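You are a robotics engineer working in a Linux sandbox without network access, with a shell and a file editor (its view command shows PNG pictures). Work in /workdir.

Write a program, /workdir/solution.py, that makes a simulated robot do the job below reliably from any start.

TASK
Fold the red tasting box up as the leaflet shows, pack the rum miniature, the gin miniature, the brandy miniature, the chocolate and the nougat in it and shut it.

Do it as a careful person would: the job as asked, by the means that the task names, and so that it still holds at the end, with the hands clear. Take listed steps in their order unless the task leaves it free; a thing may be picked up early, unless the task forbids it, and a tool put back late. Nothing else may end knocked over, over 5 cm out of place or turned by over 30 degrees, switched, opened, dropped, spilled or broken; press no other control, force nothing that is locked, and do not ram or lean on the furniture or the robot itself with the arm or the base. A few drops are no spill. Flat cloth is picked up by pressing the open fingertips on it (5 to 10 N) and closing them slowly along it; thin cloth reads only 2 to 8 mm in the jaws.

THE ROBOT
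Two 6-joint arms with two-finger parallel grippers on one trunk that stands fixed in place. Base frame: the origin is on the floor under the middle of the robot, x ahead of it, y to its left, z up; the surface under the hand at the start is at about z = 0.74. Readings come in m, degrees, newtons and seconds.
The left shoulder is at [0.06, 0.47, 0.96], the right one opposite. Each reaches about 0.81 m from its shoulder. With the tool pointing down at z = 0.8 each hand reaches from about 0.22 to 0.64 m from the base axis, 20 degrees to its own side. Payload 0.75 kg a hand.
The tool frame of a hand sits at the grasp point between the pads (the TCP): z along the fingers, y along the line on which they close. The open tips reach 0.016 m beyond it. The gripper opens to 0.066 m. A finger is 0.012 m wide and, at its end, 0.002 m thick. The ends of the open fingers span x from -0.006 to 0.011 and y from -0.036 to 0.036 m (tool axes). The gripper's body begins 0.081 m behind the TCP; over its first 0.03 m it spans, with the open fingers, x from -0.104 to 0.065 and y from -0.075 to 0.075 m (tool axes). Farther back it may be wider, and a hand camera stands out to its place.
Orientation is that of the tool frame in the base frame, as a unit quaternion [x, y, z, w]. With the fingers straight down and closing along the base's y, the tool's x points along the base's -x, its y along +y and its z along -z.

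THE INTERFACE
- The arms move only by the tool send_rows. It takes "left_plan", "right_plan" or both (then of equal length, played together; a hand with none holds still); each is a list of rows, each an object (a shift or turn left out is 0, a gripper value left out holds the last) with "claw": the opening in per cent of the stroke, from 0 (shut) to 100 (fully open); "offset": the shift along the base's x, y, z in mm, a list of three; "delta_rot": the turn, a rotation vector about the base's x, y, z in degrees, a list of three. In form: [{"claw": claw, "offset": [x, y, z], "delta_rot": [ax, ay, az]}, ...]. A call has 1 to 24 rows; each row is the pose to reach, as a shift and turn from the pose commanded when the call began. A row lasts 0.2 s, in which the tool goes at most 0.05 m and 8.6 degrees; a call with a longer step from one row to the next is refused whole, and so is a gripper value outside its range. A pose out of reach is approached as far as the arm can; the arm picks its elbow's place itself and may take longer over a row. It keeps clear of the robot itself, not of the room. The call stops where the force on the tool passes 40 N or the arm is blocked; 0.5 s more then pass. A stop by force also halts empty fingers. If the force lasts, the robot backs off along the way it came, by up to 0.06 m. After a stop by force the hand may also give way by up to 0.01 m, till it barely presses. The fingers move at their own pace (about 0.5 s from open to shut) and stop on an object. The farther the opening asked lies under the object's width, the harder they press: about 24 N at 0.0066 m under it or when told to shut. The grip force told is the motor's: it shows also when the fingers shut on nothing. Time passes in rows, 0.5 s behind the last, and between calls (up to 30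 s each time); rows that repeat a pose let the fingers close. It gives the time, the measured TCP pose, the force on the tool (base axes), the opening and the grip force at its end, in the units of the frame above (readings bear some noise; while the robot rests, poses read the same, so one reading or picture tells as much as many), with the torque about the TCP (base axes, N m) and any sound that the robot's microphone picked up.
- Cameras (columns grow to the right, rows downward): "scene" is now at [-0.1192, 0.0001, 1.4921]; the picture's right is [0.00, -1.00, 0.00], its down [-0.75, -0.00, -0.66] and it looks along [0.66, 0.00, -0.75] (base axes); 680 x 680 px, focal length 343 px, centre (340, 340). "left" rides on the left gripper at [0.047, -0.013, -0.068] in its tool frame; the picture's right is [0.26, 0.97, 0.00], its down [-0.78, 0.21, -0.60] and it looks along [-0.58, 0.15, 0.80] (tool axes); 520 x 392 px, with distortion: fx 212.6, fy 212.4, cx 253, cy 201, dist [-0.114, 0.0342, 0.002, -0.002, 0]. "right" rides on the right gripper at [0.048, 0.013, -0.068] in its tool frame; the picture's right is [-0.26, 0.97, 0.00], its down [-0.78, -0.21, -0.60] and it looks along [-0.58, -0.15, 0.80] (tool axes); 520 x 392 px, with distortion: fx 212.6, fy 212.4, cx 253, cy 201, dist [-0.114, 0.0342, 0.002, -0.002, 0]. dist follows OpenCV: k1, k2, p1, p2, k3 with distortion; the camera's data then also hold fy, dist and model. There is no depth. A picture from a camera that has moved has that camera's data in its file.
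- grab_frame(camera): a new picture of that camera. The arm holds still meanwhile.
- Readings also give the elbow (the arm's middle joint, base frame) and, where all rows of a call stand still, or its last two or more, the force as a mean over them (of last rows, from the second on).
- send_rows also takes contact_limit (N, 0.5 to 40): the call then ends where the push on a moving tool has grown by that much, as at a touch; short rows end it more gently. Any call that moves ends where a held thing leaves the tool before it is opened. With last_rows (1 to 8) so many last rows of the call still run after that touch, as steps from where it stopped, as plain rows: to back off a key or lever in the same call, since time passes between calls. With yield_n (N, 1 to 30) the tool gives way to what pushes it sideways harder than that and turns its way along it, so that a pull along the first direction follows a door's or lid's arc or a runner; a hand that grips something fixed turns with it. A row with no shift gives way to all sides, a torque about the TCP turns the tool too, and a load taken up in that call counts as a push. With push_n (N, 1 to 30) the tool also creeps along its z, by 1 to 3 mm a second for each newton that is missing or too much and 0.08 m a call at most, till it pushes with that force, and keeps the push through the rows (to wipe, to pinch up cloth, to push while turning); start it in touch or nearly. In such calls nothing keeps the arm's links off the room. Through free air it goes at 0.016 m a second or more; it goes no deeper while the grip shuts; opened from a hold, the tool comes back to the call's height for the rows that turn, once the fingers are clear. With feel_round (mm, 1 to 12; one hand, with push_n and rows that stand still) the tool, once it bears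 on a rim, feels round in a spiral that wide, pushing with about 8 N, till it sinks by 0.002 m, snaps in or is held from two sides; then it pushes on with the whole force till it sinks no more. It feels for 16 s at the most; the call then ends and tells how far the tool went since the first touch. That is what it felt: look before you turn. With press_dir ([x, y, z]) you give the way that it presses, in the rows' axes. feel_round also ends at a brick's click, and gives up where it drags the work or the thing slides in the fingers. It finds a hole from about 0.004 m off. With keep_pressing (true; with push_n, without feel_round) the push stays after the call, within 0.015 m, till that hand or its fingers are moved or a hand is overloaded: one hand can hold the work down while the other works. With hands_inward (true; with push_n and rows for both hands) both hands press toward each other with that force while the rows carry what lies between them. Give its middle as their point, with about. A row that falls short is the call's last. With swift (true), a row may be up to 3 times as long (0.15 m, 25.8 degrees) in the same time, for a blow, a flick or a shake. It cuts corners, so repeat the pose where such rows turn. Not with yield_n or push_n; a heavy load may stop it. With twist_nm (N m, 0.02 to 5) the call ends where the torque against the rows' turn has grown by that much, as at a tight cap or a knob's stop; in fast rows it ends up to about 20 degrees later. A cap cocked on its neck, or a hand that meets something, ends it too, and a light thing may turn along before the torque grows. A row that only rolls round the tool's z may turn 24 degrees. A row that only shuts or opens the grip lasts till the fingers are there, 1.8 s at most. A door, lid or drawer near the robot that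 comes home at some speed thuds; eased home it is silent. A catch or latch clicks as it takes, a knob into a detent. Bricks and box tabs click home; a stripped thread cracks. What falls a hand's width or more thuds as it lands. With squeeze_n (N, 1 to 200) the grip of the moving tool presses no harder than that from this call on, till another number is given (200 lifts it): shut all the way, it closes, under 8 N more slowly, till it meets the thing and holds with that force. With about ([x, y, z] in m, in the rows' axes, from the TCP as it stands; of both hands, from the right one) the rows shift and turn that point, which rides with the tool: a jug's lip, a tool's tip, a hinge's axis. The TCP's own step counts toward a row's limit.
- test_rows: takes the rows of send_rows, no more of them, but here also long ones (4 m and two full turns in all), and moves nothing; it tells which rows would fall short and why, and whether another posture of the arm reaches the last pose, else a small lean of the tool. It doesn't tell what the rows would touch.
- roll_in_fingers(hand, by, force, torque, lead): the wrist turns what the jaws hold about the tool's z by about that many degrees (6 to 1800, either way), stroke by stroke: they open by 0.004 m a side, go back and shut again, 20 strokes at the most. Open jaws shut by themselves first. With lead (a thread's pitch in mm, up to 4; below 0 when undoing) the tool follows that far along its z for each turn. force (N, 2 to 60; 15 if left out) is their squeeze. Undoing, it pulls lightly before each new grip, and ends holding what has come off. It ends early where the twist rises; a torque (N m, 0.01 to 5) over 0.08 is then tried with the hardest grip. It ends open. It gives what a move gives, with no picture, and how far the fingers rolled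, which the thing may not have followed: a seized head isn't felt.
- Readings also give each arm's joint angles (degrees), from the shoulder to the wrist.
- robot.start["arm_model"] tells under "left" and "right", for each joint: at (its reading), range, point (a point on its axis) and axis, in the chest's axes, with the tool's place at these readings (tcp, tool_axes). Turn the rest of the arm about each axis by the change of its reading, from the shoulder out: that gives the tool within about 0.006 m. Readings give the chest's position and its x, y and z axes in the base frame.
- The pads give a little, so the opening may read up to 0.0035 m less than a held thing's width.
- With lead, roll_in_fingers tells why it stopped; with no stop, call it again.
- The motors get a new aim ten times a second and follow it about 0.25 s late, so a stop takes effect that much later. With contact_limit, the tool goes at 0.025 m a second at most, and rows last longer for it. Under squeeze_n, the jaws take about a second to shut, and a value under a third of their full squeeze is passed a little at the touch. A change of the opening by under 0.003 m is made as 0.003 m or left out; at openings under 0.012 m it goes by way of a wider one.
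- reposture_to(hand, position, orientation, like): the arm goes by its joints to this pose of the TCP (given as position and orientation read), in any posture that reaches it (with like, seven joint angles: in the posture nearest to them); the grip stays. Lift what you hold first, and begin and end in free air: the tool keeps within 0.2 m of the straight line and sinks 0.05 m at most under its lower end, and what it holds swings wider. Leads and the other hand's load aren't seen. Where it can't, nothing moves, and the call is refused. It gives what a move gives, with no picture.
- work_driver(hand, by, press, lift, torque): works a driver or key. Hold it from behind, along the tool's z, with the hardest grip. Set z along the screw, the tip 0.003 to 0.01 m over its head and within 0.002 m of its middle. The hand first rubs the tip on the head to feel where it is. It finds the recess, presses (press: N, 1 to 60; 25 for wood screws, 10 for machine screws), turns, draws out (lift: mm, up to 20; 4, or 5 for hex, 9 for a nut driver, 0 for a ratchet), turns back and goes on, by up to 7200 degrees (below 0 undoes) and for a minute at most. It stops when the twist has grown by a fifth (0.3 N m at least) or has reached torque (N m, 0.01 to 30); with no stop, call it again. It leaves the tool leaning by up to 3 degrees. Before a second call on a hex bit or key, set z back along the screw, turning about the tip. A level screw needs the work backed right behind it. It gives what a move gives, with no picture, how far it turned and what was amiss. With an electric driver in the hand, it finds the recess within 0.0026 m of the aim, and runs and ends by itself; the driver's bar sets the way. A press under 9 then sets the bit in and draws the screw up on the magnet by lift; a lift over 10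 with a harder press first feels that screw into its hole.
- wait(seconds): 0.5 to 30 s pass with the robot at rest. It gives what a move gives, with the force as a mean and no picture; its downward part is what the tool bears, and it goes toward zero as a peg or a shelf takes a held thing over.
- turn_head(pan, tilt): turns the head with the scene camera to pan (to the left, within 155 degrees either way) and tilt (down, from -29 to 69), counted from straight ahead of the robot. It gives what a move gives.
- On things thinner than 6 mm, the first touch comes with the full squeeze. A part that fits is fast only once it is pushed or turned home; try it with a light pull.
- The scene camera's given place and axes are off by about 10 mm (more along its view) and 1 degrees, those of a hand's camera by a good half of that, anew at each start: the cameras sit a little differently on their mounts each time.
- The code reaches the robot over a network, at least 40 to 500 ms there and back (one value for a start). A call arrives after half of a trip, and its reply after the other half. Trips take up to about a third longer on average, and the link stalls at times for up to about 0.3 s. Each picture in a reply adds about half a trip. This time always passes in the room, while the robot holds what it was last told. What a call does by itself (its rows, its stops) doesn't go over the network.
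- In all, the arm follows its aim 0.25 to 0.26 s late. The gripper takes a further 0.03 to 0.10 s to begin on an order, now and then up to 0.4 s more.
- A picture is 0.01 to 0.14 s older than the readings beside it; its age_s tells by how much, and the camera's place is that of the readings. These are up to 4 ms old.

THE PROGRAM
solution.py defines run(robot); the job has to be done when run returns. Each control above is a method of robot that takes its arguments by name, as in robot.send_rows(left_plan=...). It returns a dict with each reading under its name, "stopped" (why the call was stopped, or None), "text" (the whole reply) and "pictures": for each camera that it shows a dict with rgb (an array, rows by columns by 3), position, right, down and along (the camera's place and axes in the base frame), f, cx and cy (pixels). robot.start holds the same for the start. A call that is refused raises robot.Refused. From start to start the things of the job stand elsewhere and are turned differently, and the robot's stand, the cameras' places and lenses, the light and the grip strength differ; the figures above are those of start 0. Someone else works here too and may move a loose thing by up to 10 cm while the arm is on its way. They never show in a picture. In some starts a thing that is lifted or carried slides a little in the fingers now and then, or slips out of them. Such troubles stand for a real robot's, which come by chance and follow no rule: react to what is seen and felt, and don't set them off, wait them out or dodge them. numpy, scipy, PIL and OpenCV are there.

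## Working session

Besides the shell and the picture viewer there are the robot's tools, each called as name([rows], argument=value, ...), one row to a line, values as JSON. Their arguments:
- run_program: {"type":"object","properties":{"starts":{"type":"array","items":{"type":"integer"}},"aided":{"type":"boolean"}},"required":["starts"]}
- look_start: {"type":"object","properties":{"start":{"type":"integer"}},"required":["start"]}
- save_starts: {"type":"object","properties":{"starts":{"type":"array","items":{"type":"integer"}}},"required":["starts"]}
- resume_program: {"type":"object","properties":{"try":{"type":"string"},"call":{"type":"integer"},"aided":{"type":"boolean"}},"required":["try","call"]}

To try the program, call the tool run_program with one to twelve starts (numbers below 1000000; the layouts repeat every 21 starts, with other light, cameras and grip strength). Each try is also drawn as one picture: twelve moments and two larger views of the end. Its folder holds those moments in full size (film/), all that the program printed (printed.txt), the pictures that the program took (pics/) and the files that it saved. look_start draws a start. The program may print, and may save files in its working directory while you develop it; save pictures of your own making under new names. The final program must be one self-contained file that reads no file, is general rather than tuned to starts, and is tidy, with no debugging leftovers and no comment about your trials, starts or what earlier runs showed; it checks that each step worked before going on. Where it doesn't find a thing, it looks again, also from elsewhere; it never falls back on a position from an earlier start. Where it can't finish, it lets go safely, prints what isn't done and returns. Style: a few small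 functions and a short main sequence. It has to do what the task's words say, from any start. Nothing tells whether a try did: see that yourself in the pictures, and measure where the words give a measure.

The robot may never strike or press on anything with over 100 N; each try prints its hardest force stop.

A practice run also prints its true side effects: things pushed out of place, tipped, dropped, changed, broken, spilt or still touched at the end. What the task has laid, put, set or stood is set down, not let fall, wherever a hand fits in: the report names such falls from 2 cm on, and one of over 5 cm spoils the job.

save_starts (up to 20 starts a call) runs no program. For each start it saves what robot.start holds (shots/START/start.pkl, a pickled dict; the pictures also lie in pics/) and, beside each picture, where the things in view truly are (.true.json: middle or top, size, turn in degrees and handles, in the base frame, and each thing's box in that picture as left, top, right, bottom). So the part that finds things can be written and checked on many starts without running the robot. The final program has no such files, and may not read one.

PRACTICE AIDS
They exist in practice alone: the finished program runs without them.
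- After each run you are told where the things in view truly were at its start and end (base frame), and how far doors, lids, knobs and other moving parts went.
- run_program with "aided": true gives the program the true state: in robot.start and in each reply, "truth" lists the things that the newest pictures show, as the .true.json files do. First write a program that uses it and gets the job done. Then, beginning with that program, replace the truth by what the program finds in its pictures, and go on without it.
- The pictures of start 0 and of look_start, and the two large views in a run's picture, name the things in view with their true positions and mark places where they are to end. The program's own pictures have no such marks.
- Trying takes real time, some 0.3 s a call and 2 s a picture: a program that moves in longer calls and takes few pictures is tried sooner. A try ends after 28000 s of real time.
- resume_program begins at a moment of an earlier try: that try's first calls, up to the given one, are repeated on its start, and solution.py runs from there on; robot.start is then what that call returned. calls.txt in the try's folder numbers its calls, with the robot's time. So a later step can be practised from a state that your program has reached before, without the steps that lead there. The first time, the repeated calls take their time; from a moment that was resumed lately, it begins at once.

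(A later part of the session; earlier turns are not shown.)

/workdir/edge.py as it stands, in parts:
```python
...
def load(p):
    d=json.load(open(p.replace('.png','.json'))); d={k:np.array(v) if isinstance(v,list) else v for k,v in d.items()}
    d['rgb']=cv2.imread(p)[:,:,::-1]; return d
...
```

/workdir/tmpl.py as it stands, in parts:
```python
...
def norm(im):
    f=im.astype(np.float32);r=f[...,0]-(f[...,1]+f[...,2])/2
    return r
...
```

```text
truly, at the start (base frame, m): red tasting box middle [0.461, -0.058, 0.741], turned 7.0 degrees; rum miniature middle [0.403, -0.472, 0.75], turned -166.0 degrees; red tasting box inside top [0.46, -0.056, 0.743], turned 7.0 degrees; gin miniature middle [0.594, -0.274, 0.75], turned -63.0 degrees; brandy miniature middle [0.32, -0.268, 0.75], turned 177.0 degrees; chocolate middle [0.566, 0.335, 0.749], turned 4.0 degrees; nougat middle [0.46, 0.41, 0.749], turned 108.0 degrees; red tasting box left front ear middle [0.348, -0.175, 0.741], turned to -0.0 degrees (shut 90.0, open 0.0); red tasting box wall top middle [0.476, -0.185, 0.741], turned to -0.0 degrees (shut 90.0, open 0.0); red tasting box front wall middle [0.473, -0.158, 0.741], turned to -0.0 degrees (shut 90.0, open 0.0); red tasting box inner wall middle [0.479, -0.212, 0.741], turned to -0.0 degrees (shut 90.0, open 0.0); red tasting box left side middle [0.336, -0.073, 0.741], turned to 0.0 degrees (shut 90.0, open 0.0); red tasting box left lid wing middle [0.322, 0.126, 0.741], turned to 0.0 degrees (shut 90.0, open 0.0); red tasting box left back ear middle [0.324, 0.026, 0.741], turned to 0.0 degrees (shut 90.0, open 0.0); red tasting box lid middle [0.437, 0.137, 0.741], turned to 0.0 degrees (shut 90.0, open 0.0); red tasting box back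 wall middle [0.449, 0.042, 0.741], turned to -0.0 degrees (shut 90.0, open 0.0)
truly, at the end (base frame, m): red tasting box middle [0.39, 0.013, 0.741], turned 2.0 degrees; rum miniature middle [0.445, 0.003, 0.753], turned 2.0 degrees; red tasting box inside top [0.39, 0.015, 0.743], turned 2.0 degrees; gin miniature middle [0.336, -0.004, 0.753], turned 1.0 degrees; brandy miniature middle [0.391, -0.001, 0.753], turned 2.0 degrees; chocolate middle [0.436, 0.068, 0.752], turned 1.0 degrees; nougat middle [0.342, 0.065, 0.752], turned -177.0 degrees; red tasting box back wall middle [0.387, 0.09, 0.766], turned to 90.1 degrees (shut 90.0, open 0.0); red tasting box left back ear middle [0.313, 0.084, 0.766], turned to 89.6 degrees (shut 90.0, open 0.0); red tasting box wall top middle [0.392, -0.06, 0.789], turned to 90.7 degrees (shut 90.0, open 0.0); red tasting box front wall middle [0.393, -0.064, 0.766], turned to 89.4 degrees (shut 90.0, open 0.0); red tasting box right back ear middle [0.462, 0.089, 0.766], turned to 89.6 degrees (shut 90.0, open 0.0); red tasting box inner wall middle [0.392, -0.056, 0.766], turned to 88.4 degrees (shut 90.0, open 0.0)
truly, parts that move: red tasting box left front ear turns from 90 (shut) to 0 (open) degrees: -0 at the start, -4.3 to 149.5 on the way, 86.5 at the end; red tasting box wall top turns from 90 (shut) to 0 (open) degrees: -0 at the start, -1.1 to 92.5 on the way, 90.7 at the end; red tasting box front wall turns from 90 (shut) to 0 (open) degrees: -0 at the start, -2.4 to 90.6 on the way, 89.4 at the end; red tasting box inner wall turns from 90 (shut) to 0 (open) degrees: -0 at the start, -0 to 132.1 on the way, 88.4 at the end; red tasting box left side turns from 90 (shut) to 0 (open) degrees: 0 at the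 start, 0 to 137.5 on the way, 89.4 at the end; red tasting box left lid wing turns from 90 (shut) to 0 (open) degrees: 0 at the start, 0 to 137.8 on the way, 87.8 at the end; red tasting box left back ear turns from 90 (shut) to 0 (open) degrees: 0 at the start, -4.5 to 149.8 on the way, 89.6 at the end; red tasting box lid turns from 90 (shut) to 0 (open) degrees: 0 at the start, -1.5 to 92.6 on the way, 92.6 at the end
DONE
0@0 1@34 2@102 3@198 4@264 5@368 6@546 7@571 8@719 fr89 ri91 in88 ba90 nbe90 fbe90 real 1260s (moves 1114 pics 75)

start 51: the program ran to its end; ended at 1746 s after 792 calls; force stops 0; side effects: none; picture: runs/090_start51/film.png
truly, at the start (base frame, m): red tasting box middle [0.33, -0.185, 0.741], turned 17.0 degrees; rum miniature middle [0.291, -0.429, 0.75], turned 5.0 degrees; red tasting box inside top [0.33, -0.183, 0.743], turned 17.0 degrees; gin miniature middle [0.514, -0.401, 0.75], turned -101.0 degrees; brandy miniature middle [0.279, -0.581, 0.75], turned -58.0 degrees; chocolate middle [0.246, 0.242, 0.749], turned 32.0 degrees; nougat middle [0.466, 0.258, 0.749], turned 96.0 degrees; red tasting box back wall middle [0.301, -0.088, 0.741], turned to -0.0 degrees (shut 90.0, open 0.0); red tasting box lid middle [0.274, 0.003, 0.741], turned to -0.0 degrees (shut 90.0, open 0.0); red tasting box left lid wing middle [0.163, -0.027, 0.741], turned to 0.0 degrees (shut 90.0, open 0.0); red tasting box left back ear middle [0.181, -0.125, 0.741], turned to 0.0 degrees (shut 90.0, open 0.0); red tasting box right lid wing middle [0.384, 0.039, 0.741], turned to 0.0 degrees (shut 90.0, open 0.0); red tasting box right back ear middle [0.422, -0.053, 0.741], turned to 0.0 degrees (shut 90.0, open 0.0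); red tasting box lid flap middle [0.248, 0.091, 0.741], turned to 0.0 degrees (shut 90.0, open 0.0); red tasting box left side middle [0.21, -0.221, 0.741], turned to 0.0 degrees (shut 90.0, open 0.0); red tasting box right side middle [0.451, -0.149, 0.741], turned to 0.0 degrees (shut 90.0, open 0.0)
truly, at the end (base frame, m): red tasting box middle [0.388, -0.004, 0.741], turned 2.0 degrees; rum miniature middle [0.444, -0.016, 0.753], turned 2.0 degrees; red tasting box inside top [0.388, -0.002, 0.743], turned 2.0 degrees; gin miniature middle [0.334, -0.019, 0.753], turned -1.0 degrees; brandy miniature middle [0.388, -0.019, 0.753], turned 2.0 degrees; chocolate middle [0.432, 0.051, 0.752], turned -179.0 degrees; nougat middle [0.339, 0.048, 0.752], turned 2.0 degrees; red tasting box wall top middle [0.39, -0.077, 0.789], turned to 92.7 degrees (shut 90.0, open 0.0); red tasting box back wall middle [0.385, 0.074, 0.766], turned to 88.5 degrees (shut 90.0, open 0.0); red tasting box left back ear middle [0.311, 0.068, 0.766], turned to 89.5 degrees (shut 90.0, open 0.0); red tasting box front wall middle [0.39, -0.08, 0.766], turned to 89.4 degrees (shut 90.0, open 0.0); red tasting box inner wall middle [0.39, -0.073, 0.766], turned to 86.5 degrees (shut 90.0, open 0.0); red tasting box right back ear middle [0.46, 0.072, 0.766], turned to 89.5 degrees (shut 90.0, open 0.0)
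truly, parts that move: red tasting box back wall turns from 90 (shut) to 0 (open) degrees: -0 at the start, -2.4 to 90.5 on the way, 88.5 at the end; red tasting box lid turns from 90 (shut) to 0 (open) degrees: -0 at the start, -1.7 to 94.2 on the way, 94.2 at the end; red tasting box left lid wing turns from 90 (shut) to 0 (open) degrees: 0 at the start, 0 to 137.2 on the way, 87.8 at the end; red tasting box left back ear turns from 90 (shut) to 0 (open) degrees: 0 at the start, -4.5 to 149.7 on the way, 89.5 at the end; red tasting box right lid wing turns from 90 (shut) to 0 (open) degrees: 0 at the start, 0 to 139.6 on the way, 87.8 at the end; red tasting box right back ear turns from 90 (shut) to 0 (open) degrees: 0 at the start, -7.6 to 150.4 on the way, 89.5 at the end; red tasting box lid flap turns from 90 (shut) to 0 (open) degrees: 0 at the start, 0 to 137.3 on the way, 85.7 at the end; red tasting box left side turns from 90 (shut) to 0 (open) degrees: 0 at the start, 0 to 137.6 on the way, 89.6 at the end
DONE
0@0 1@34 2@123 3@240 4@308 5@410 6@550 7@575 8@745 fr89 ri93 in86 ba88 nbe90 fbe90 real 1400s (moves 1234 pics 97)

start 54: the program ran to its end; ended at 1646 s after 796 calls; force stops 0; side effects: none; picture: runs/090_start54/film.png
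truly, at the start (base frame, m): red tasting box middle [0.37, 0.004, 0.741], turned -13.0 degrees; rum miniature middle [0.236, -0.177, 0.75], turned 20.0 degrees; red tasting box inside top [0.371, 0.006, 0.743], turned -13.0 degrees; gin miniature middle [0.453, -0.271, 0.75], turned -128.0 degrees; brandy miniature middle [0.309, -0.329, 0.75], turned 50.0 degrees; chocolate middle [0.486, 0.378, 0.749], turned -20.0 degrees; nougat middle [0.544, 0.483, 0.749], turned 127.0 degrees; red tasting box inner wall middle [0.334, -0.146, 0.741], turned to -0.0 degrees (shut 90.0, open 0.0); red tasting box wall top middle [0.34, -0.12, 0.741], turned to -0.0 degrees (shut 90.0, open 0.0); red tasting box left lid wing middle [0.305, 0.225, 0.741], turned to 0.0 degrees (shut 90.0, open 0.0); red tasting box lid middle [0.416, 0.195, 0.741], turned to 0.0 degrees (shut 90.0, open 0.0); red tasting box front wall middle [0.347, -0.094, 0.741], turned to -0.0 degrees (shut 90.0, open 0.0); red tasting box lid flap middle [0.437, 0.284, 0.741], turned to 0.0 degrees (shut 90.0, open 0.0); red tasting box back wall middle [0.394, 0.102, 0.741], turned to -0.0 degrees (shut 90.0, open 0.0); red tasting box left back ear middle [0.272, 0.131, 0.741], turned to 0.0 degrees (shut 90.0, open 0.0); red tasting box left front ear middle [0.224, -0.066, 0.741], turned to -0.0 degrees (shut 90.0, open 0.0)
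truly, at the end (base frame, m): red tasting box middle [0.388, 0.012, 0.741], turned 4.0 degrees; rum miniature middle [0.445, 0.003, 0.753], turned 4.0 degrees; red tasting box inside top [0.388, 0.013, 0.743], turned 4.0 degrees; gin miniature middle [0.337, -0.006, 0.753], turned 3.0 degrees; brandy miniature middle [0.391, -0.002, 0.753], turned 4.0 degrees; chocolate middle [0.434, 0.067, 0.752], turned 3.0 degrees; nougat middle [0.338, 0.062, 0.752], turned 6.0 degrees; red tasting box back wall middle [0.383, 0.088, 0.766], turned to 89.7 degrees (shut 90.0, open 0.0); red tasting box wall top middle [0.393, -0.062, 0.789], turned to 91.9 degrees (shut 90.0, open 0.0); red tasting box left back ear middle [0.309, 0.08, 0.766], turned to 89.6 degrees (shut 90.0, open 0.0); red tasting box front wall middle [0.394, -0.065, 0.766], turned to 89.4 degrees (shut 90.0, open 0.0); red tasting box right back ear middle [0.458, 0.09, 0.766], turned to 89.6 degrees (shut 90.0, open 0.0); red tasting box inner wall middle [0.393, -0.058, 0.766], turned to 87.2 degrees (shut 90.0, open 0.0)
truly, parts that move: red tasting box inner wall turns from 90 (shut) to 0 (open) degrees: -0 at the start, -0 to 132.6 on the way, 87.2 at the end; red tasting box wall top turns from 90 (shut) to 0 (open) degrees: -0 at the start, -1 to 93.8 on the way, 91.9 at the end; red tasting box left lid wing turns from 90 (shut) to 0 (open) degrees: 0 at the start, 0 to 138.1 on the way, 87.8 at the end; red tasting box lid turns from 90 (shut) to 0 (open) degrees: 0 at the start, -1.6 to 93 on the way, 93 at the end; red tasting box front wall turns from 90 (shut) to 0 (open) degrees: -0 at the start, -1.7 to 90.6 on the way, 89.4 at the end; red tasting box lid flap turns from 90 (shut) to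 0 (open) degrees: 0 at the start, 0 to 137.4 on the way, 87.1 at the end; red tasting box back wall turns from 90 (shut) to 0 (open) degrees: -0 at the start, -2.1 to 90.5 on the way, 89.7 at the end; red tasting box left back ear turns from 90 (shut) to 0 (open) degrees: 0 at the start, -4 to 150 on the way, 89.6 at the end
DONE
0@0 1@34 2@112 3@229 4@295 5@397 6@567 7@593 8@751 fr89 ri92 in87 ba90 nbe90 fbe90 real 1341s (moves 1185 pics 86)

start 57: the program ran to its end; ended at 1677 s after 798 calls; force stops 0; side effects: none; picture: runs/090_start57/film.png
truly, at the start (base frame, m): red tasting box middle [0.449, 0.041, 0.741], turned -20.0 degrees; rum miniature middle [0.347, -0.237, 0.75], turned 92.0 degrees; red tasting box inside top [0.45, 0.043, 0.743], turned -20.0 degrees; gin miniature middle [0.349, -0.382, 0.75], turned 147.0 degrees; brandy miniature middle [0.579, -0.391, 0.75], turned 169.0 degrees; chocolate middle [0.357, 0.44, 0.749], turned 67.0 degrees; nougat middle [0.579, 0.437, 0.749], turned -112.0 degrees; red tasting box inner wall middle [0.396, -0.105, 0.741], turned to -0.0 degrees (shut 90.0, open 0.0); red tasting box wall top middle [0.405, -0.079, 0.741], turned to -0.0 degrees (shut 90.0, open 0.0); red tasting box front wall middle [0.415, -0.054, 0.741], turned to -0.0 degrees (shut 90.0, open 0.0); red tasting box left front ear middle [0.296, -0.013, 0.741], turned to -0.0 degrees (shut 90.0, open 0.0); red tasting box left side middle [0.331, 0.084, 0.741], turned to 0.0 degrees (shut 90.0, open 0.0); red tasting box left back ear middle [0.365, 0.178, 0.741], turned to 0.0 degrees (shut 90.0, open 0.0); red tasting box right front ear middle [0.532, -0.098, 0.741], turned to -0.0 degrees (shut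 90.0, open 0.0); red tasting box back wall middle [0.483, 0.136, 0.741], turned to -0.0 degrees (shut 90.0, open 0.0); red tasting box left lid wing middle [0.408, 0.268, 0.741], turned to 0.0 degrees (shut 90.0, open 0.0)
truly, at the end (base frame, m): red tasting box middle [0.398, 0.007, 0.741], turned 2.0 degrees; rum miniature middle [0.454, -0.005, 0.753], turned 2.0 degrees; gin miniature middle [0.345, -0.007, 0.753], turned 0.0 degrees; brandy miniature middle [0.4, -0.006, 0.753], turned 3.0 degrees; chocolate middle [0.441, 0.062, 0.752], turned -178.0 degrees; nougat middle [0.351, 0.058, 0.752], turned 3.0 degrees; red tasting box back wall middle [0.395, 0.083, 0.766], turned to 90.0 degrees (shut 90.0, open 0.0); red tasting box left back ear middle [0.321, 0.078, 0.766], turned to 89.6 degrees (shut 90.0, open 0.0); red tasting box wall top middle [0.401, -0.067, 0.789], turned to 93.3 degrees (shut 90.0, open 0.0); red tasting box front wall middle [0.401, -0.07, 0.766], turned to 89.4 degrees (shut 90.0, open 0.0); red tasting box right back ear middle [0.47, 0.083, 0.766], turned to 89.6 degrees (shut 90.0, open 0.0); red tasting box inner wall middle [0.4, -0.063, 0.766], turned to 85.9 degrees (shut 90.0, open 0.0)
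truly, parts that move: red tasting box inner wall turns from 90 (shut) to 0 (open) degrees: -0 at the start, -0 to 131.6 on the way, 85.9 at the end; red tasting box wall top turns from 90 (shut) to 0 (open) degrees: -0 at the start, -1.1 to 95 on the way, 93.3 at the end; red tasting box front wall turns from 90 (shut) to 0 (open) degrees: -0 at the start, -0.6 to 90.6 on the way, 89.4 at the end; red tasting box left front ear turns from 90 (shut) to 0 (open) degrees: -0 at the start, -2.9 to 149.5 on the way, 89.6 at the end; red tasting box left side turns from 90 (shut) to 0 (open) degrees: 0 at the start, 0 to 136.5 on the way, 89.8 at the end; red tasting box left back ear turns from 90 (shut) to 0 (open) degrees: 0 at the start, -3 to 150 on the way, 89.6 at the end; red tasting box right front ear turns from 90 (shut) to 0 (open) degrees: -0 at the start, -7.6 to 148.6 on the way, 89.6 at the end; red tasting box back wall turns from 90 (shut) to 0 (open) degrees: -0 at the start, -2.4 to 90.5 on the way, 90 at the end
DONE
0@0 1@34 2@81 3@196 4@266 5@372 6@560 7@589 8@751 fr89 ri93 in86 ba90 nbe90 fbe90 real 1360s (moves 1198 pics 90)

start 37: the program ran to its end; ended at 1647 s after 803 calls; force stops 1, the hardest at 43 N; side effects: none; picture: runs/090_start37/film.png
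truly, at the start (base frame, m): red tasting box middle [0.455, -0.156, 0.741], turned -16.0 degrees; rum miniature middle [0.277, -0.412, 0.75], turned -112.0 degrees; red tasting box inside top [0.455, -0.154, 0.743], turned -16.0 degrees; gin miniature middle [0.589, -0.465, 0.75], turned -39.0 degrees; brandy miniature middle [0.348, -0.518, 0.75], turned -102.0 degrees; chocolate middle [0.341, 0.352, 0.749], turned -146.0 degrees; nougat middle [0.338, 0.195, 0.749], turned -142.0 degrees; red tasting box left lid wing middle [0.398, 0.067, 0.741], turned to 0.0 degrees (shut 90.0, open 0.0); red tasting box left back ear middle [0.361, -0.025, 0.741], turned to 0.0 degrees (shut 90.0, open 0.0); red tasting box inner wall middle [0.413, -0.305, 0.741], turned to -0.0 degrees (shut 90.0, open 0.0); red tasting box wall top middle [0.42, -0.279, 0.741], turned to -0.0 degrees (shut 90.0, open 0.0); red tasting box lid middle [0.508, 0.033, 0.741], turned to 0.0 degrees (shut 90.0, open 0.0); red tasting box left side middle [0.334, -0.122, 0.741], turned to 0.0 degrees (shut 90.0, open 0.0); red tasting box back wall middle [0.482, -0.059, 0.741], turned to -0.0 degrees (shut 90.0, open 0.0); red tasting box front wall middle [0.427, -0.253, 0.741], turned to -0.0 degrees (shut 90.0, open 0.0); red tasting box right front ear middle [0.548, -0.289, 0.741], turned to -0.0 degrees (shut 90.0, open 0.0)
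truly, at the end (base frame, m): red tasting box middle [0.393, 0.007, 0.741], turned 2.0 degrees; rum miniature middle [0.449, -0.005, 0.753], turned 2.0 degrees; red tasting box inside top [0.393, 0.008, 0.743], turned 2.0 degrees; gin miniature middle [0.341, -0.007, 0.753], turned 0.0 degrees; brandy miniature middle [0.395, -0.009, 0.753], turned 2.0 degrees; chocolate middle [0.441, 0.06, 0.752], turned 2.0 degrees; nougat middle [0.347, 0.059, 0.752], turned 2.0 degrees; red tasting box back wall middle [0.391, 0.083, 0.766], turned to 90.2 degrees (shut 90.0, open 0.0); red tasting box left back ear middle [0.317, 0.078, 0.766], turned to 89.7 degrees (shut 90.0, open 0.0); red tasting box wall top middle [0.396, -0.067, 0.789], turned to 91.9 degrees (shut 90.0, open 0.0); red tasting box front wall middle [0.396, -0.07, 0.766], turned to 89.4 degrees (shut 90.0, open 0.0); red tasting box right back ear middle [0.466, 0.082, 0.766], turned to 89.7 degrees (shut 90.0, open 0.0); red tasting box inner wall middle [0.395, -0.063, 0.766], turned to 87.2 degrees (shut 90.0, open 0.0)
truly, parts that move: red tasting box left lid wing turns from 90 (shut) to 0 (open) degrees: 0 at the start, 0 to 137.7 on the way, 87.8 at the end; red tasting box left back ear turns from 90 (shut) to 0 (open) degrees: 0 at the start, -3.2 to 150.2 on the way, 89.7 at the end; red tasting box inner wall turns from 90 (shut) to 0 (open) degrees: -0 at the start, -0 to 130.6 on the way, 87.2 at the end; red tasting box wall top turns from 90 (shut) to 0 (open) degrees: -0 at the start, -0.9 to 93.8 on the way, 91.9 at the end; red tasting box lid turns from 90 (shut) to 0 (open) degrees: 0 at the start, -1.6 to 92.5 on the way, 92.5 at the end; red tasting box left side turns from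 90 (shut) to 0 (open) degrees: 0 at the start, 0 to 136.7 on the way, 89.7 at the end; red tasting box back wall turns from 90 (shut) to 0 (open) degrees: -0 at the start, -1.6 to 90.5 on the way, 90.2 at the end; red tasting box front wall turns from 90 (shut) to 0 (open) degrees: -0 at the start, -1.8 to 90.6 on the way, 89.4 at the end
DONE
0@0 1@34 2@107 3@246 4@313 5@416 6@584 7@610 8@758 fr89 ri92 in87 ba90 nbe90 fbe90 real 1365s (moves 1200 pics 83)

start 28: the program ran to its end; ended at 1731 s after 768 calls; force stops 0; side effects: none; picture: runs/090_start28/film.png
truly, at the start (base frame, m): red tasting box middle [0.452, -0.078, 0.741], turned 33.0 degrees; rum miniature middle [0.375, -0.397, 0.75], turned 150.0 degrees; red tasting box inside top [0.451, -0.077, 0.743], turned 33.0 degrees; gin miniature middle [0.593, -0.382, 0.75], turned -75.0 degrees; brandy miniature middle [0.502, -0.48, 0.75], turned -93.0 degrees; chocolate middle [0.421, 0.341, 0.749], turned 3.0 degrees; nougat middle [0.542, 0.3, 0.749], turned -89.0 degrees; red tasting box lid middle [0.344, 0.086, 0.741], turned to -0.0 degrees (shut 90.0, open 0.0); red tasting box back wall middle [0.396, 0.006, 0.741], turned to -0.0 degrees (shut 90.0, open 0.0); red tasting box left lid wing middle [0.246, 0.025, 0.741], turned to 0.0 degrees (shut 90.0, open 0.0); red tasting box lid flap middle [0.294, 0.162, 0.741], turned to 0.0 degrees (shut 90.0, open 0.0); red tasting box right lid wing middle [0.438, 0.152, 0.741], turned to 0.0 degrees (shut 90.0, open 0.0); red tasting box left back ear middle [0.292, -0.064, 0.741], turned to 0.0 degrees (shut 90.0, open 0.0); red tasting box right back ear middle [0.501, 0.074, 0.741], turned to 0.0 degrees (shut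 90.0, open 0.0); red tasting box left front ear middle [0.403, -0.233, 0.741], turned to -0.0 degrees (shut 90.0, open 0.0); red tasting box left side middle [0.347, -0.147, 0.741], turned to 0.0 degrees (shut 90.0, open 0.0)
truly, at the end (base frame, m): red tasting box middle [0.398, -0.004, 0.741], turned 1.0 degrees; rum miniature middle [0.453, -0.018, 0.753], turned 1.0 degrees; red tasting box inside top [0.398, -0.002, 0.743], turned 1.0 degrees; gin miniature middle [0.344, -0.019, 0.753], turned 0.0 degrees; brandy miniature middle [0.399, -0.017, 0.753], turned 1.0 degrees; chocolate middle [0.446, 0.05, 0.752], turned 0.0 degrees; nougat middle [0.35, 0.047, 0.752], turned 2.0 degrees; red tasting box wall top middle [0.399, -0.078, 0.789], turned to 92.0 degrees (shut 90.0, open 0.0); red tasting box front wall middle [0.399, -0.081, 0.766], turned to 89.4 degrees (shut 90.0, open 0.0); red tasting box back wall middle [0.397, 0.073, 0.766], turned to 89.8 degrees (shut 90.0, open 0.0); red tasting box left back ear middle [0.322, 0.068, 0.766], turned to 89.6 degrees (shut 90.0, open 0.0); red tasting box inner wall middle [0.399, -0.074, 0.766], turned to 87.2 degrees (shut 90.0, open 0.0); red tasting box right back ear middle [0.472, 0.071, 0.766], turned to 89.6 degrees (shut 90.0, open 0.0)
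truly, parts that move: red tasting box lid turns from 90 (shut) to 0 (open) degrees: -0 at the start, -0.8 to 92.7 on the way, 92.7 at the end; red tasting box back wall turns from 90 (shut) to 0 (open) degrees: -0 at the start, -2.3 to 90.5 on the way, 89.8 at the end; red tasting box left lid wing turns from 90 (shut) to 0 (open) degrees: 0 at the start, 0 to 137.3 on the way, 87.8 at the end; red tasting box lid flap turns from 90 (shut) to 0 (open) degrees: 0 at the start, 0 to 137.7 on the way, 87.4 at the end; red tasting box right lid wing turns from 90 (shut) to 0 (open) degrees: 0 at the start, 0 to 138.7 on the way, 87.8 at the end; red tasting box left back ear turns from 90 (shut) to 0 (open) degrees: 0 at the start, -5 to 150 on the way, 89.6 at the end; red tasting box right back ear turns from 90 (shut) to 0 (open) degrees: 0 at the start, -6.8 to 149.4 on the way, 89.6 at the end; red tasting box left front ear turns from 90 (shut) to 0 (open) degrees: -0 at the start, -4.9 to 150.5 on the way, 89.6 at the end
DONE
0@0 1@34 2@113 3@207 4@274 5@375 6@515 7@541 8@721 fr89 ri92 in87 ba90 nbe90 fbe90 real 1381s (moves 1218 pics 95)
```

```bash
cd /workdir && cp -r src old/src_090 && python3 sm.py 90 | cut -c1-900; ls runs/090_start42 | head -30 | tr '\n' ' '; ls runs/090_start42/film
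```

```text
## 090_start22 DONE 0@0 1@34 2@92 3@215 4@281 5@448 6@603 7@629 8@776 fr89 ri92 in87 ba90 nbe90 fbe90 real 1356s (moves 1204 pics 76)
[0] [1] t u t u t u [2] b p p O b p p p b O [3] b e [4] p p b O b L rf ro L ro L <431 click, click> [5] p p p O p p O b p p b O [6] b [7] t u t u t u t u t u [8] sw tw tf
## 090_start28 DONE 0@0 1@34 2@113 3@207 4@274 5@375 6@515 7@541 8@721 fr89 ri92 in87 ba90 nbe90 fbe90 real 1381s (moves 1218 pics 95)
[0] [1] t u t !56:check_held:the gin miniature isn't in the fingers u t u t u [2] b p p O b p p O [3] b e [4] p p O L rf ro L <358 click, click> [5] p p p O p p O b p p O [6] b [7] t u t u t u t u t u [8] sw tw tf
## 090_start37 DONE 0@0 1@34 2@107 3@246 4@313 5@416 6@584 7@610 8@758 fr89 ri92 in87 ba90 nbe90 fbe90 real 1365s (moves 1200 pics 83)
[0] [1] t u t u !68:work:(right hand):  43 N  t u t u [2] b p p b p O b p p p O [3] b e [4] p p O L rf ro L <398 click, click> [5] p p p p b O p p O b p p O [6] b [7] t !613:sight:the rum miniature isn't where it was nosight613 u t u t u t u t u [8] sw tw tf
## 090_start42 DONE 0@0 1@34 2@104 3@256 4@323 5@424 6@567 7@594 8@796 fr89 ri92 in87 ba89 nbe90 fbe90 real 1447s (moves 1281 pics 93)
[0] [1] t u t u t u t u [2] b b p p p b O b p p p O [3] b e [4] p p O L rf ro L <405 click, click> [5] p p p O p p O b p p O [6] b [7] t u t u t u t u t u t u t u [8] sw tw tf
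## 090_start44 DONE 0@0 1@34 2@119 3@221 4@287 5@388 6@540 7@567 8@710 ri90 in89 ba90 nbe90 fbe90 real 1255s (moves 1114 pics 72)
[0] [1] t u t u t u t u t u [2] b b p p O b p p O [3] b e [4] p p O L rf ro L <370 click, click> [5] p p p O b p p O b p p O [6] b [7] t u t u t u t u t u [8] sw tw tf
## 090_start46 DONE 0@0 1@34 2@87 3@195 4@262 5@362 6@576 7@601 8@745 fr89 ri92 in87 ba90 nbe90 fbe90 real 1331s (moves 1189 pics 80)
[0] [1] t u t u t u [2] b p p O b p p p O [3] b e [4] p p O L rf ro L <343 click, click> [5] p p b p b p p b O p p O b p p O O [6] b [7] t u t u t u t u t u [8] sw tw tf
## 090_start48 DONE 0@0 1@34 2@131 3@252 4@322 5@419 6@579 7@604 8@832 fr89 ri92 in87 ba90 nbe90 fbe90 real 1435s (moves 1261 pics 98)
[0] [1] t u t !57:check_held:the nougat isn't in the fingers u t u t u t u [2] b p p O b p p p b O [3] b e [4] p p O L rf ro L <403 click, click> [5] p p p b O p p O b p p O [6] b [7] t u t u t u t u t u t u t u [8] sw tw tf
## 090_start50 DONE 0@0 1@34 2@102 3@198 4@264 5@368 6@546 7@571 8@719 fr89 ri91 in88 ba90 nbe90 fbe90 real 1260s (moves 1114 pics 75)
[0] [1] t u t u t u t u [2] b p p O b p p O [3] b e [4] p p O L rf ro L <350 click, click> [5] p p p p b O p p O b p b p O [6] b [7] t u t u t u t u t u [8] sw tw tf
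## 090_start51 DONE 0@0 1@34 2@123 3@240 4@308 5@410 6@550 7@575 8@745 fr89 ri93 in86 ba88 nbe90 fbe90 real 1400s (moves 1234 pics 97)
[0] [1] t u t u t u t u t u [2] b b p p O b p p p O [3] b e [4] p p O L rf ro L <390 click, click> [5] p p p O p p O b p p O [6] b [7] t u t u t u t u t u [8] sw tw tf
## 090_start52 DONE 0@0 1@34 2@113 3@228 4@297 5@409 6@585 7@611 8@761 fr89 ri92 in87 ba89 nbe90 fbe90 real 1321s (moves 1172 pics 79)
[0] [1] t u t u t u t u [2] b b p p O b p p p O [3] b e [4] p p b O L rf ro L <389 click, click> [5] p p p p b O p p O b p p O [6] b [7] t u t u t u t u t u [8] sw tw tf
## 090_start54 DONE 0@0 1@34 2@112 3@229 4@295 5@397 6@567 7@593 8@751 fr89 ri92 in87 ba90 nbe90 fbe90 real 1341s (moves 1185 pics 86)
[0] [1] t u t u t u t u [2] b p p O b p p p O [3] b e [4] p p O L rf ro L <379 click, click> [5] p p p p b O p p O b p p O [6] b [7] t u t u t u t u t u [8] sw tw tf
## 090_start57 DONE 0@0 1@34 2@81 3@196 4@266 5@372 6@560 7@589 8@751 fr89 ri93 in86 ba90 nbe90 fbe90 real 1360s (moves 1198 pics 90)
[0] [1] t u t !58:check_held:the gin miniature isn't in the fingers u [2] b b p p O b p p p O [3] b e [4] p p O L rf ro L <351 click, click> [5] p p p p b p O p p p O b p p O [6] b [7] t u t u t u t u t u [8] sw tw tf
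0018_R.jpg 0018_R1.jpg 0018_R2.jpg 0018_R3.jpg 0018_R4.jpg 0018_R5.jpg 0018_s.jpg 0034_L.jpg 0034_L1.jpg 0034_L2.jpg 0034_L3.jpg 0034_L4.jpg 0034_L5.jpg 0034_s.jpg 0104_s.jpg 0108_s.jpg 0112_s.jpg 0115_s.jpg 0119_s.jpg 0124_R.jpg 0124_s.jpg 0138_R.jpg 0138_s.jpg 0154_R.jpg 0154_s.jpg 0166_R.jpg 0166_s.jpg 0170_s.jpg 0174_s.jpg 0178_R.jpg 00_0s.png
01_236s.png
02_542s.png
03_896s.png
04_1083s.png
05_1231s.png
06_1391s.png
07_1488s.png
08_1588s.png
09_1680s.png
10_1753s.png
11_1812s.png
```

View /workdir/runs/090_start37/film.png

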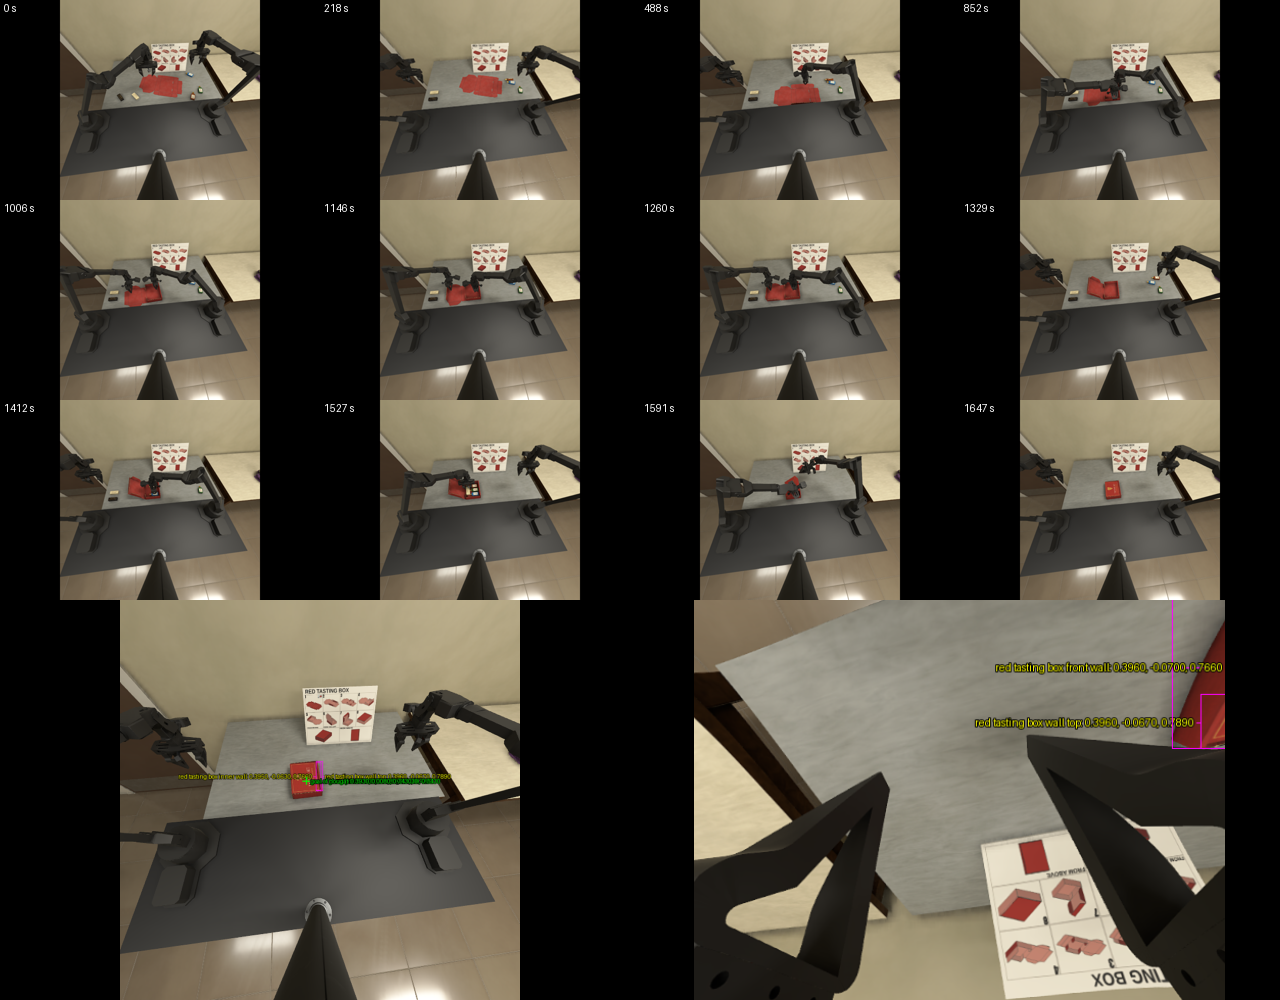

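```bash
cd /workdir && cat t5; ./t5 090_start37 58 76 | cut -c1-260; echo; ./t5 090_start42 594 796 | grep -E "SIGHT|SURVEY|FAILED" | cut -c1-200
```

```text
#!/bin/sh
FIT=1 ./tr $1 $2 $3 | grep -vE "^[0-9]+ (travel|let_go|settle|astride|hold_down|bring)" | sed -E 's/ nbe[0-9/]+//; s/ fbe[0-9/]+//; s/ w0.0 g[0-9]+//; s/roll_over/ro/; s/raise_front/rf/; s/ stopped in row ([0-9]+) \((.)[a-z]* hand\)(.{30}).*/ STOP r\1 \2\3/; s/ hand out of reach.*/ OOR/' | cut -c1-170
59 SIGHT rum miniature [274. -411. 699. 0.] moved [-3. 1. -1.] err [-3. 1. 721.] score 1.92 tilt 0
62 lift<take R[-113 -293 6] e[-1 0 0] F[-2 0 6] w41.2 g34 | | 455 -156 -16 
63 lift<take R[-110 -293 27] e[2 1 1] F[0 -1 -4] w41.2 g32 | | 455 -156 -16 
67 put<carry R[111 -261 24] e[3 -1 20] F[-12 -4 33] w41.4 g33 | | 455 -156 -16 
68 put<carry R[111 -260 21] e[3 0 16] F[0 0 4] w49.7 g1 | | 455 -156 -16 !! STOP r1 r: the force on the tool passed
68 FAILED put<carry STOP r1 r: the force on the tool passed
73 SURVEY rum [514. -437.5 460.] err
75 SIGHT chocolate [338.5 351.5 34. 0.] moved [0. -2. -1.] err [-2.5 -0.5 180.] score 2.00 tilt 0

595 SURVEY rum [530.5 428.5 20.] err [1.5 -4.5] gin [326.5 428.5 90.] err [-1.5 -1.5] bran [404.5 425.5 95.] err [-1.5 -2.5] choc [325. -425.5 95.] err [-9. -5.5] noug [4
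597 SIGHT rum miniature [527.5 428.5 21. 0.] moved [-3. 0. 1.] err [-1.5 -4.5 0.] score 2.05 tilt 0
626 SIGHT rum miniature [448.7 3.3 90.2 3.] moved [1. 0. 1.] err [-4.3 -5.7 0.2] score 0.93 tilt 0
629 SIGHT gin miniature [325.5 426.5 90. 0.] moved [-1. -2. 0.] err [-2.5 -3.5 -1.] score 1.85 tilt 0
656 SIGHT gin miniature [341.1 4.2 89.7 3.] moved [0. 3. -1.] err [-2.9 -2.8 -0.3] score 0.93 tilt 0
659 SIGHT brandy miniature [404.5 425.5 91. 0.] moved [0. 0. -4.] err [-1.5 -2.5 0.] score 1.78 tilt 0
685 SIGHT brandy miniature [396.6 -3.4 90.6 3.] moved [1. 0. 0.] err [-3.4 -3.4 -0.4] score 1.03 tilt 0
688 SIGHT chocolate [328. -423.5 90. 0.] moved [3. 2. -5.] err [-6. -3.5 0.] score 2.34 tilt 0
710 SIGHT chocolate [397.8 -0.7 91.7 23.] moved [2. 2. 1.] err [-3.2 -2.7 0.7] score 1.61 tilt 0
713 SIGHT chocolate [397.8 -2.7 271.7 23.] moved [0. -2. 0.] err [-3.2 -4.7 180.7] score 1.64 tilt 0
738 SIGHT chocolate [445.1 65.4 0.1 3.] moved [3. -1. -1.] err [-1.9 -5.6 180.1] score 1.19 tilt 0
742 SIGHT nougat [467. -424.5 90. 0.] moved [-2. 4. 0.] err [-6. -3.5 180.] score 1.85 tilt 0
763 SIGHT nougat [394.6 -2.6 90.3 23.] moved [-2. -1. -1.] err [-3.4 -3.6 179.3] score 2.08 tilt 0
766 SIGHT nougat [394.6 -4.6 270.3 23.] moved [0. -2. 0.] err [-3.4 -5.6 359.3] score 2.15 tilt 0
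794 SIGHT nougat [348.6 63.7 181. 3.] moved [1. -1. 0.] err [-3.4 -4.3 359.] score 1.09 tilt 0
```

```bash
cd /workdir && python3 - <<'E'
import pickle,numpy as np
for run,a,b in (('090_start37',34,76),('085_start13',0,2000)):
    L=pickle.load(open(f'runs/{run}/log.pkl','rb'))
    last={}
    print(run)
    for n,c,r,x,arms in L:
        if not a<=n<=b: continue
        for t in r.get('truth',[]):
            if 'box' in t['name']: continue
            p=np.array(t['centre'])*1000
            if t['name'] in last and np.linalg.norm(p-last[t['name']][0])>15 and p[2]<755 and last[t['name']][0][2]<755: print(n,c,t['name'],last[t['name']],'->',p.round())
            last[t['name']]=(p.round(),n)
E
grep -nE "STOP|stopped in|FAILED" runs/085_start13/trace.txt | cut -c1-220; sed -n '/^34 FIT L/,/^76 /p' runs/090_start37/trace.txt | grep -v FIT | cut -c1-200
```

```text
090_start37
64 go<travel<carry gin miniature (array([ 408., -425.,  750.]), 63) -> [ 434. -435.  750.]
65 go<travel<carry gin miniature (array([ 434., -435.,  750.]), 64) -> [ 460. -446.  750.]
085_start13
38 go<settle<lift rum miniature (array([ 243., -390.,  750.]), 36) -> [ 264. -440.  750.]
41:39 go<settle<lift  R[-65 -323 28] e[0 0 17] F[-1 2 4] w65.5 g0 |  | 316 -79 -2  !! stopped in row 5 (right hand): the force on the tool passed its limit at 57 N (the readings are from after the stop); the commande
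42:39 FAILED go<settle<lift stopped in row 5 (right hand): the force on the tool passed its limit at 57 N (the readings are from after the stop); the commanded pose is now the measured one
```

```bash
cd /workdir && awk '$1>=36 && $1<=76' runs/090_start37/trace.txt | grep -v FIT | cut -c1-230; python3 - <<'E'
import pickle,numpy as np
L=pickle.load(open('/workdir/runs/090_start37/log.pkl','rb'))
for n,c,r,x,arms in L:
    if 56<=n<=72:
        print(n,round(r['t'],1),c,np.round(np.array(r['right_position'])*1000),[(t['name'][:3],np.round(np.array(t['centre'])*1000).tolist(),t['yaw']) for t in r.get('truth',[]) if 'mini' in t['name']])
E
```

```text
36 go<travel<take  R[197 -272 97] e[-13 -2 36] F[-5 -2 0] w66.0 g0 |  | 455 -156 -16 
37 go<travel<take  R[209 -271 59] e[-1 -1 -2] F[1 0 1] w66.0 g0 |  | 455 -156 -16 
38 SIGHT gin miniature [ 586.5 -464.5  412.     0. ] moved [-1.  0.  2.] err [ -2.5   0.5 361. ] score 1.67 tilt 0
39 go<settle<lift  R[209 -271 28] e[-1 0 -2] F[0 0 2] w66.0 g0 |  | 455 -156 -16 
40 go<settle<lift  R[209 -271 28] e[-1 -1 -2] F[0 0 0] w66.0 g0 |  | 455 -156 -16 
41 go<settle<lift  R[209 -271 29] e[-1 -1 -1] F[-1 -2 0] w66.0 g0 |  | 455 -156 -16 
42 go<settle<lift  R[208 -272 6] e[-1 -1 0] F[-1 1 2] w66.0 g0 |  | 455 -156 -16 
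43 go<settle<lift  R[209 -272 5] e[0 -1 -1] F[-5 -2 2] w66.0 g0 |  | 455 -156 -16 
44 go<settle<lift  R[211 -271 5] e[1 -1 -1] F[0 0 0] w66.0 g0 |  | 455 -156 -16 
45 go<settle<lift  R[210 -270 5] e[0 0 -1] F[-1 0 0] w66.0 g0 |  | 455 -156 -16 
46 work<lift<take  R[209 -271 6] e[-1 0 0] F[-4 -2 1] w41.2 g33 |  | 455 -156 -16 
47 go<lift<take  R[208 -271 24] e[-1 0 -2] F[2 0 -4] w41.2 g32 |  | 455 -156 -16 
48 go<travel<carry  R[29 -283 26] e[-1 0 0] F[1 -1 1] w41.2 g33 |  | 455 -156 -16 
49 go<settle<put  R[28 -283 25] e[-2 -1 -1] F[-1 0 0] w41.2 g33 |  | 455 -156 -16 
50 go<settle<put  R[30 -282 25] e[-1 0 -1] F[1 1 0] w41.2 g33 |  | 455 -156 -16 
51 go<settle<put  R[31 -283 25] e[0 0 -1] F[4 2 -3] w41.2 g33 |  | 455 -156 -16 
52 work<put<carry  R[30 -282 6] e[-1 1 1] F[0 -1 4] w41.2 g33 |  | 455 -156 -16 
53 work<put<carry  R[30 -282 5] e[0 0 0] F[0 0 2] w49.2 g0 |  | 455 -156 -16 
54 work<put<carry  R[32 -282 62] e[2 0 3] F[0 -1 -3] w49.2 g0 |  | 455 -156 -16 
55 work<put<carry  R[33 -282 63] e[2 1 3] F[0 0 -2] w60.3 g0 |  | 455 -156 -16 
56 SIGHT gin miniature [ 404. -424.   89.    0.] moved [-1.  1. -1.] err [-4.  1.  0.] score 1.92 tilt 0
57 go<travel<take  R[-40 -291 99] e[72 5 37] F[3 0 -2] w63.3 g0 |  | 455 -156 -16 
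58 go<travel<take  R[-108 -293 62] e[1 1 1] F[1 -1 1] w63.3 g0 |  | 455 -156 -16 
59 SIGHT rum miniature [ 274. -411.  699.    0.] moved [-3.  1. -1.] err [ -3.   1. 721.] score 1.92 tilt 0
60 go<settle<lift  R[-113 -294 29] e[-1 0 -1] F[1 0 2] w63.3 g0 |  | 455 -156 -16 
61 go<settle<lift  R[-113 -293 6] e[-1 0 0] F[0 0 2] w63.3 g0 |  | 455 -156 -16 
62 work<lift<take  R[-113 -293 6] e[-1 0 0] F[-2 0 6] w41.2 g34 |  | 455 -156 -16 
63 go<lift<take  R[-110 -293 27] e[2 1 1] F[0 -1 -4] w41.2 g32 |  | 455 -156 -16 
64 go<travel<carry  R[-2 -281 34] e[-106 -17 7] F[-4 -2 0] w41.2 g33 |  | 455 -156 -16 
65 go<travel<carry  R[108 -262 26] e[0 -2 0] F[1 0 1] w41.2 g33 |  | 455 -156 -16 
66 go<settle<put  R[107 -262 26] e[0 -1 0] F[0 -1 3] w41.2 g33 |  | 455 -156 -16 
67 work<put<carry  R[111 -261 24] e[3 -1 20] F[-12 -4 33] w41.4 g33 |  | 455 -156 -16 
68 work<put<carry  R[111 -260 21] e[3 0 16] F[0 0 4] w49.7 g1 |  | 455 -156 -16  !! stopped in row 1 (right hand): the force on the tool passed its limit at 43 N (the readings are from after the stop); the commande
68 FAILED work<put<carry stopped in row 1 (right hand): the force on the tool passed its limit at 43 N (the readings are from after the stop); the commanded pose is now the measured one
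69 work<let_go<set_down  R[111 -260 24] e[0 0 1] F[3 1 -3] w65.5 g0 |  | 455 -156 -16 
70 work<let_go<set_down  R[110 -261 83] e[-1 0 -1] F[0 0 -2] w65.5 g0 |  | 455 -156 -16 
71 go<travel<step_aside  L[-276 519 243] e[0 -1 -2] F[0 -1 1] w66.0 g0 |  | 455 -156 -16 
72 go<travel<step_aside  R[-49 -289 248] e[0 0 4] F[4 1 2] w65.5 g0 |  | 455 -156 -16 
73 SURVEY rum  [ 514.  -437.5  460. ] err [14.  -7.5]
74 go<travel<take  L[-248 458 62] e[-1 -1 1] F[1 -1 2] w58.0 g0 |  | 455 -156 -16 
75 SIGHT chocolate [338.5 351.5  34.    0. ] moved [ 0. -2. -1.] err [ -2.5  -0.5 180. ] score 2.00 tilt 0
76 go<settle<lift  L[-248 458 29] e[-2 1 -1] F[0 0 2] w58.0 g0 |  | 455 -156 -16 
57 124.8 go<travel<take [ 342. -422.  854.] [('rum', [277.0, -412.0, 750.0], -112.0), ('gin', [408.0, -425.0, 750.0], -1.0), ('bra', [348.0, -518.0, 750.0], -102.0)]
58 130.2 go<travel<take [ 272. -407.  818.] [('rum', [277.0, -412.0, 750.0], -112.0), ('gin', [408.0, -425.0, 750.0], -1.0), ('bra', [348.0, -518.0, 750.0], -102.0)]
60 132.4 go<settle<lift [ 268. -407.  785.] [('rum', [277.0, -412.0, 750.0], -112.0), ('gin', [408.0, -425.0, 750.0], -1.0), ('bra', [348.0, -518.0, 750.0], -102.0)]
61 134.1 go<settle<lift [ 268. -407.  762.] [('rum', [277.0, -412.0, 750.0], -112.0), ('gin', [408.0, -425.0, 750.0], -1.0), ('bra', [348.0, -518.0, 750.0], -102.0)]
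62 135.9 work<lift<take [ 268. -407.  761.] [('rum', [277.0, -411.0, 750.0], -112.0), ('gin', [408.0, -425.0, 750.0], -1.0), ('bra', [348.0, -518.0, 750.0], -102.0)]
63 137.0 go<lift<take [ 270. -407.  783.] [('rum', [280.0, -411.0, 772.0], -112.0), ('gin', [408.0, -425.0, 750.0], -1.0), ('bra', [348.0, -518.0, 750.0], -102.0)]
64 142.4 go<travel<carry [ 381. -422.  789.] [('rum', [369.0, -429.0, 782.0], 119.0), ('gin', [434.0, -435.0, 750.0], -14.0), ('bra', [348.0, -518.0, 750.0], -102.0)]
65 147.5 go<travel<carry [ 487. -436.  782.] [('rum', [488.0, -426.0, 771.0], -1.0), ('gin', [460.0, -446.0, 750.0], -19.0), ('bra', [348.0, -518.0, 750.0], -102.0)]
66 148.4 go<settle<put [ 487. -436.  782.] [('rum', [488.0, -426.0, 770.0], -1.0), ('gin', [460.0, -446.0, 750.0], -19.0), ('bra', [348.0, -518.0, 750.0], -102.0)]
67 150.2 work<put<carry [ 490. -436.  780.] [('rum', [490.0, -426.0, 770.0], 0.0), ('gin', [460.0, -446.0, 750.0], -19.0), ('bra', [348.0, -518.0, 750.0], -102.0)]
68 151.5 work<put<carry [ 490. -435.  777.] [('rum', [493.0, -425.0, 766.0], -5.0), ('gin', [460.0, -447.0, 750.0], -19.0), ('bra', [348.0, -518.0, 750.0], -102.0)]
69 153.1 work<let_go<set_down [ 491. -435.  780.] [('rum', [500.0, -430.0, 761.0], -2.0), ('gin', [460.0, -447.0, 750.0], -19.0), ('bra', [348.0, -518.0, 750.0], -102.0)]
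70 154.8 work<let_go<set_down [ 489. -435.  838.] [('rum', [500.0, -430.0, 761.0], -2.0), ('gin', [460.0, -447.0, 750.0], -19.0), ('bra', [348.0, -518.0, 750.0], -102.0)]
71 155.6 go<travel<step_aside [ 489. -435.  839.] [('rum', [500.0, -430.0, 761.0], -2.0), ('gin', [460.0, -447.0, 750.0], -19.0), ('bra', [348.0, -518.0, 750.0], -102.0)]
72 160.7 go<travel<step_aside [ 332. -418. 1005.] [('rum', [500.0, -430.0, 761.0], -2.0), ('gin', [460.0, -447.0, 750.0], -19.0), ('bra', [348.0, -518.0, 750.0], -102.0)]
```

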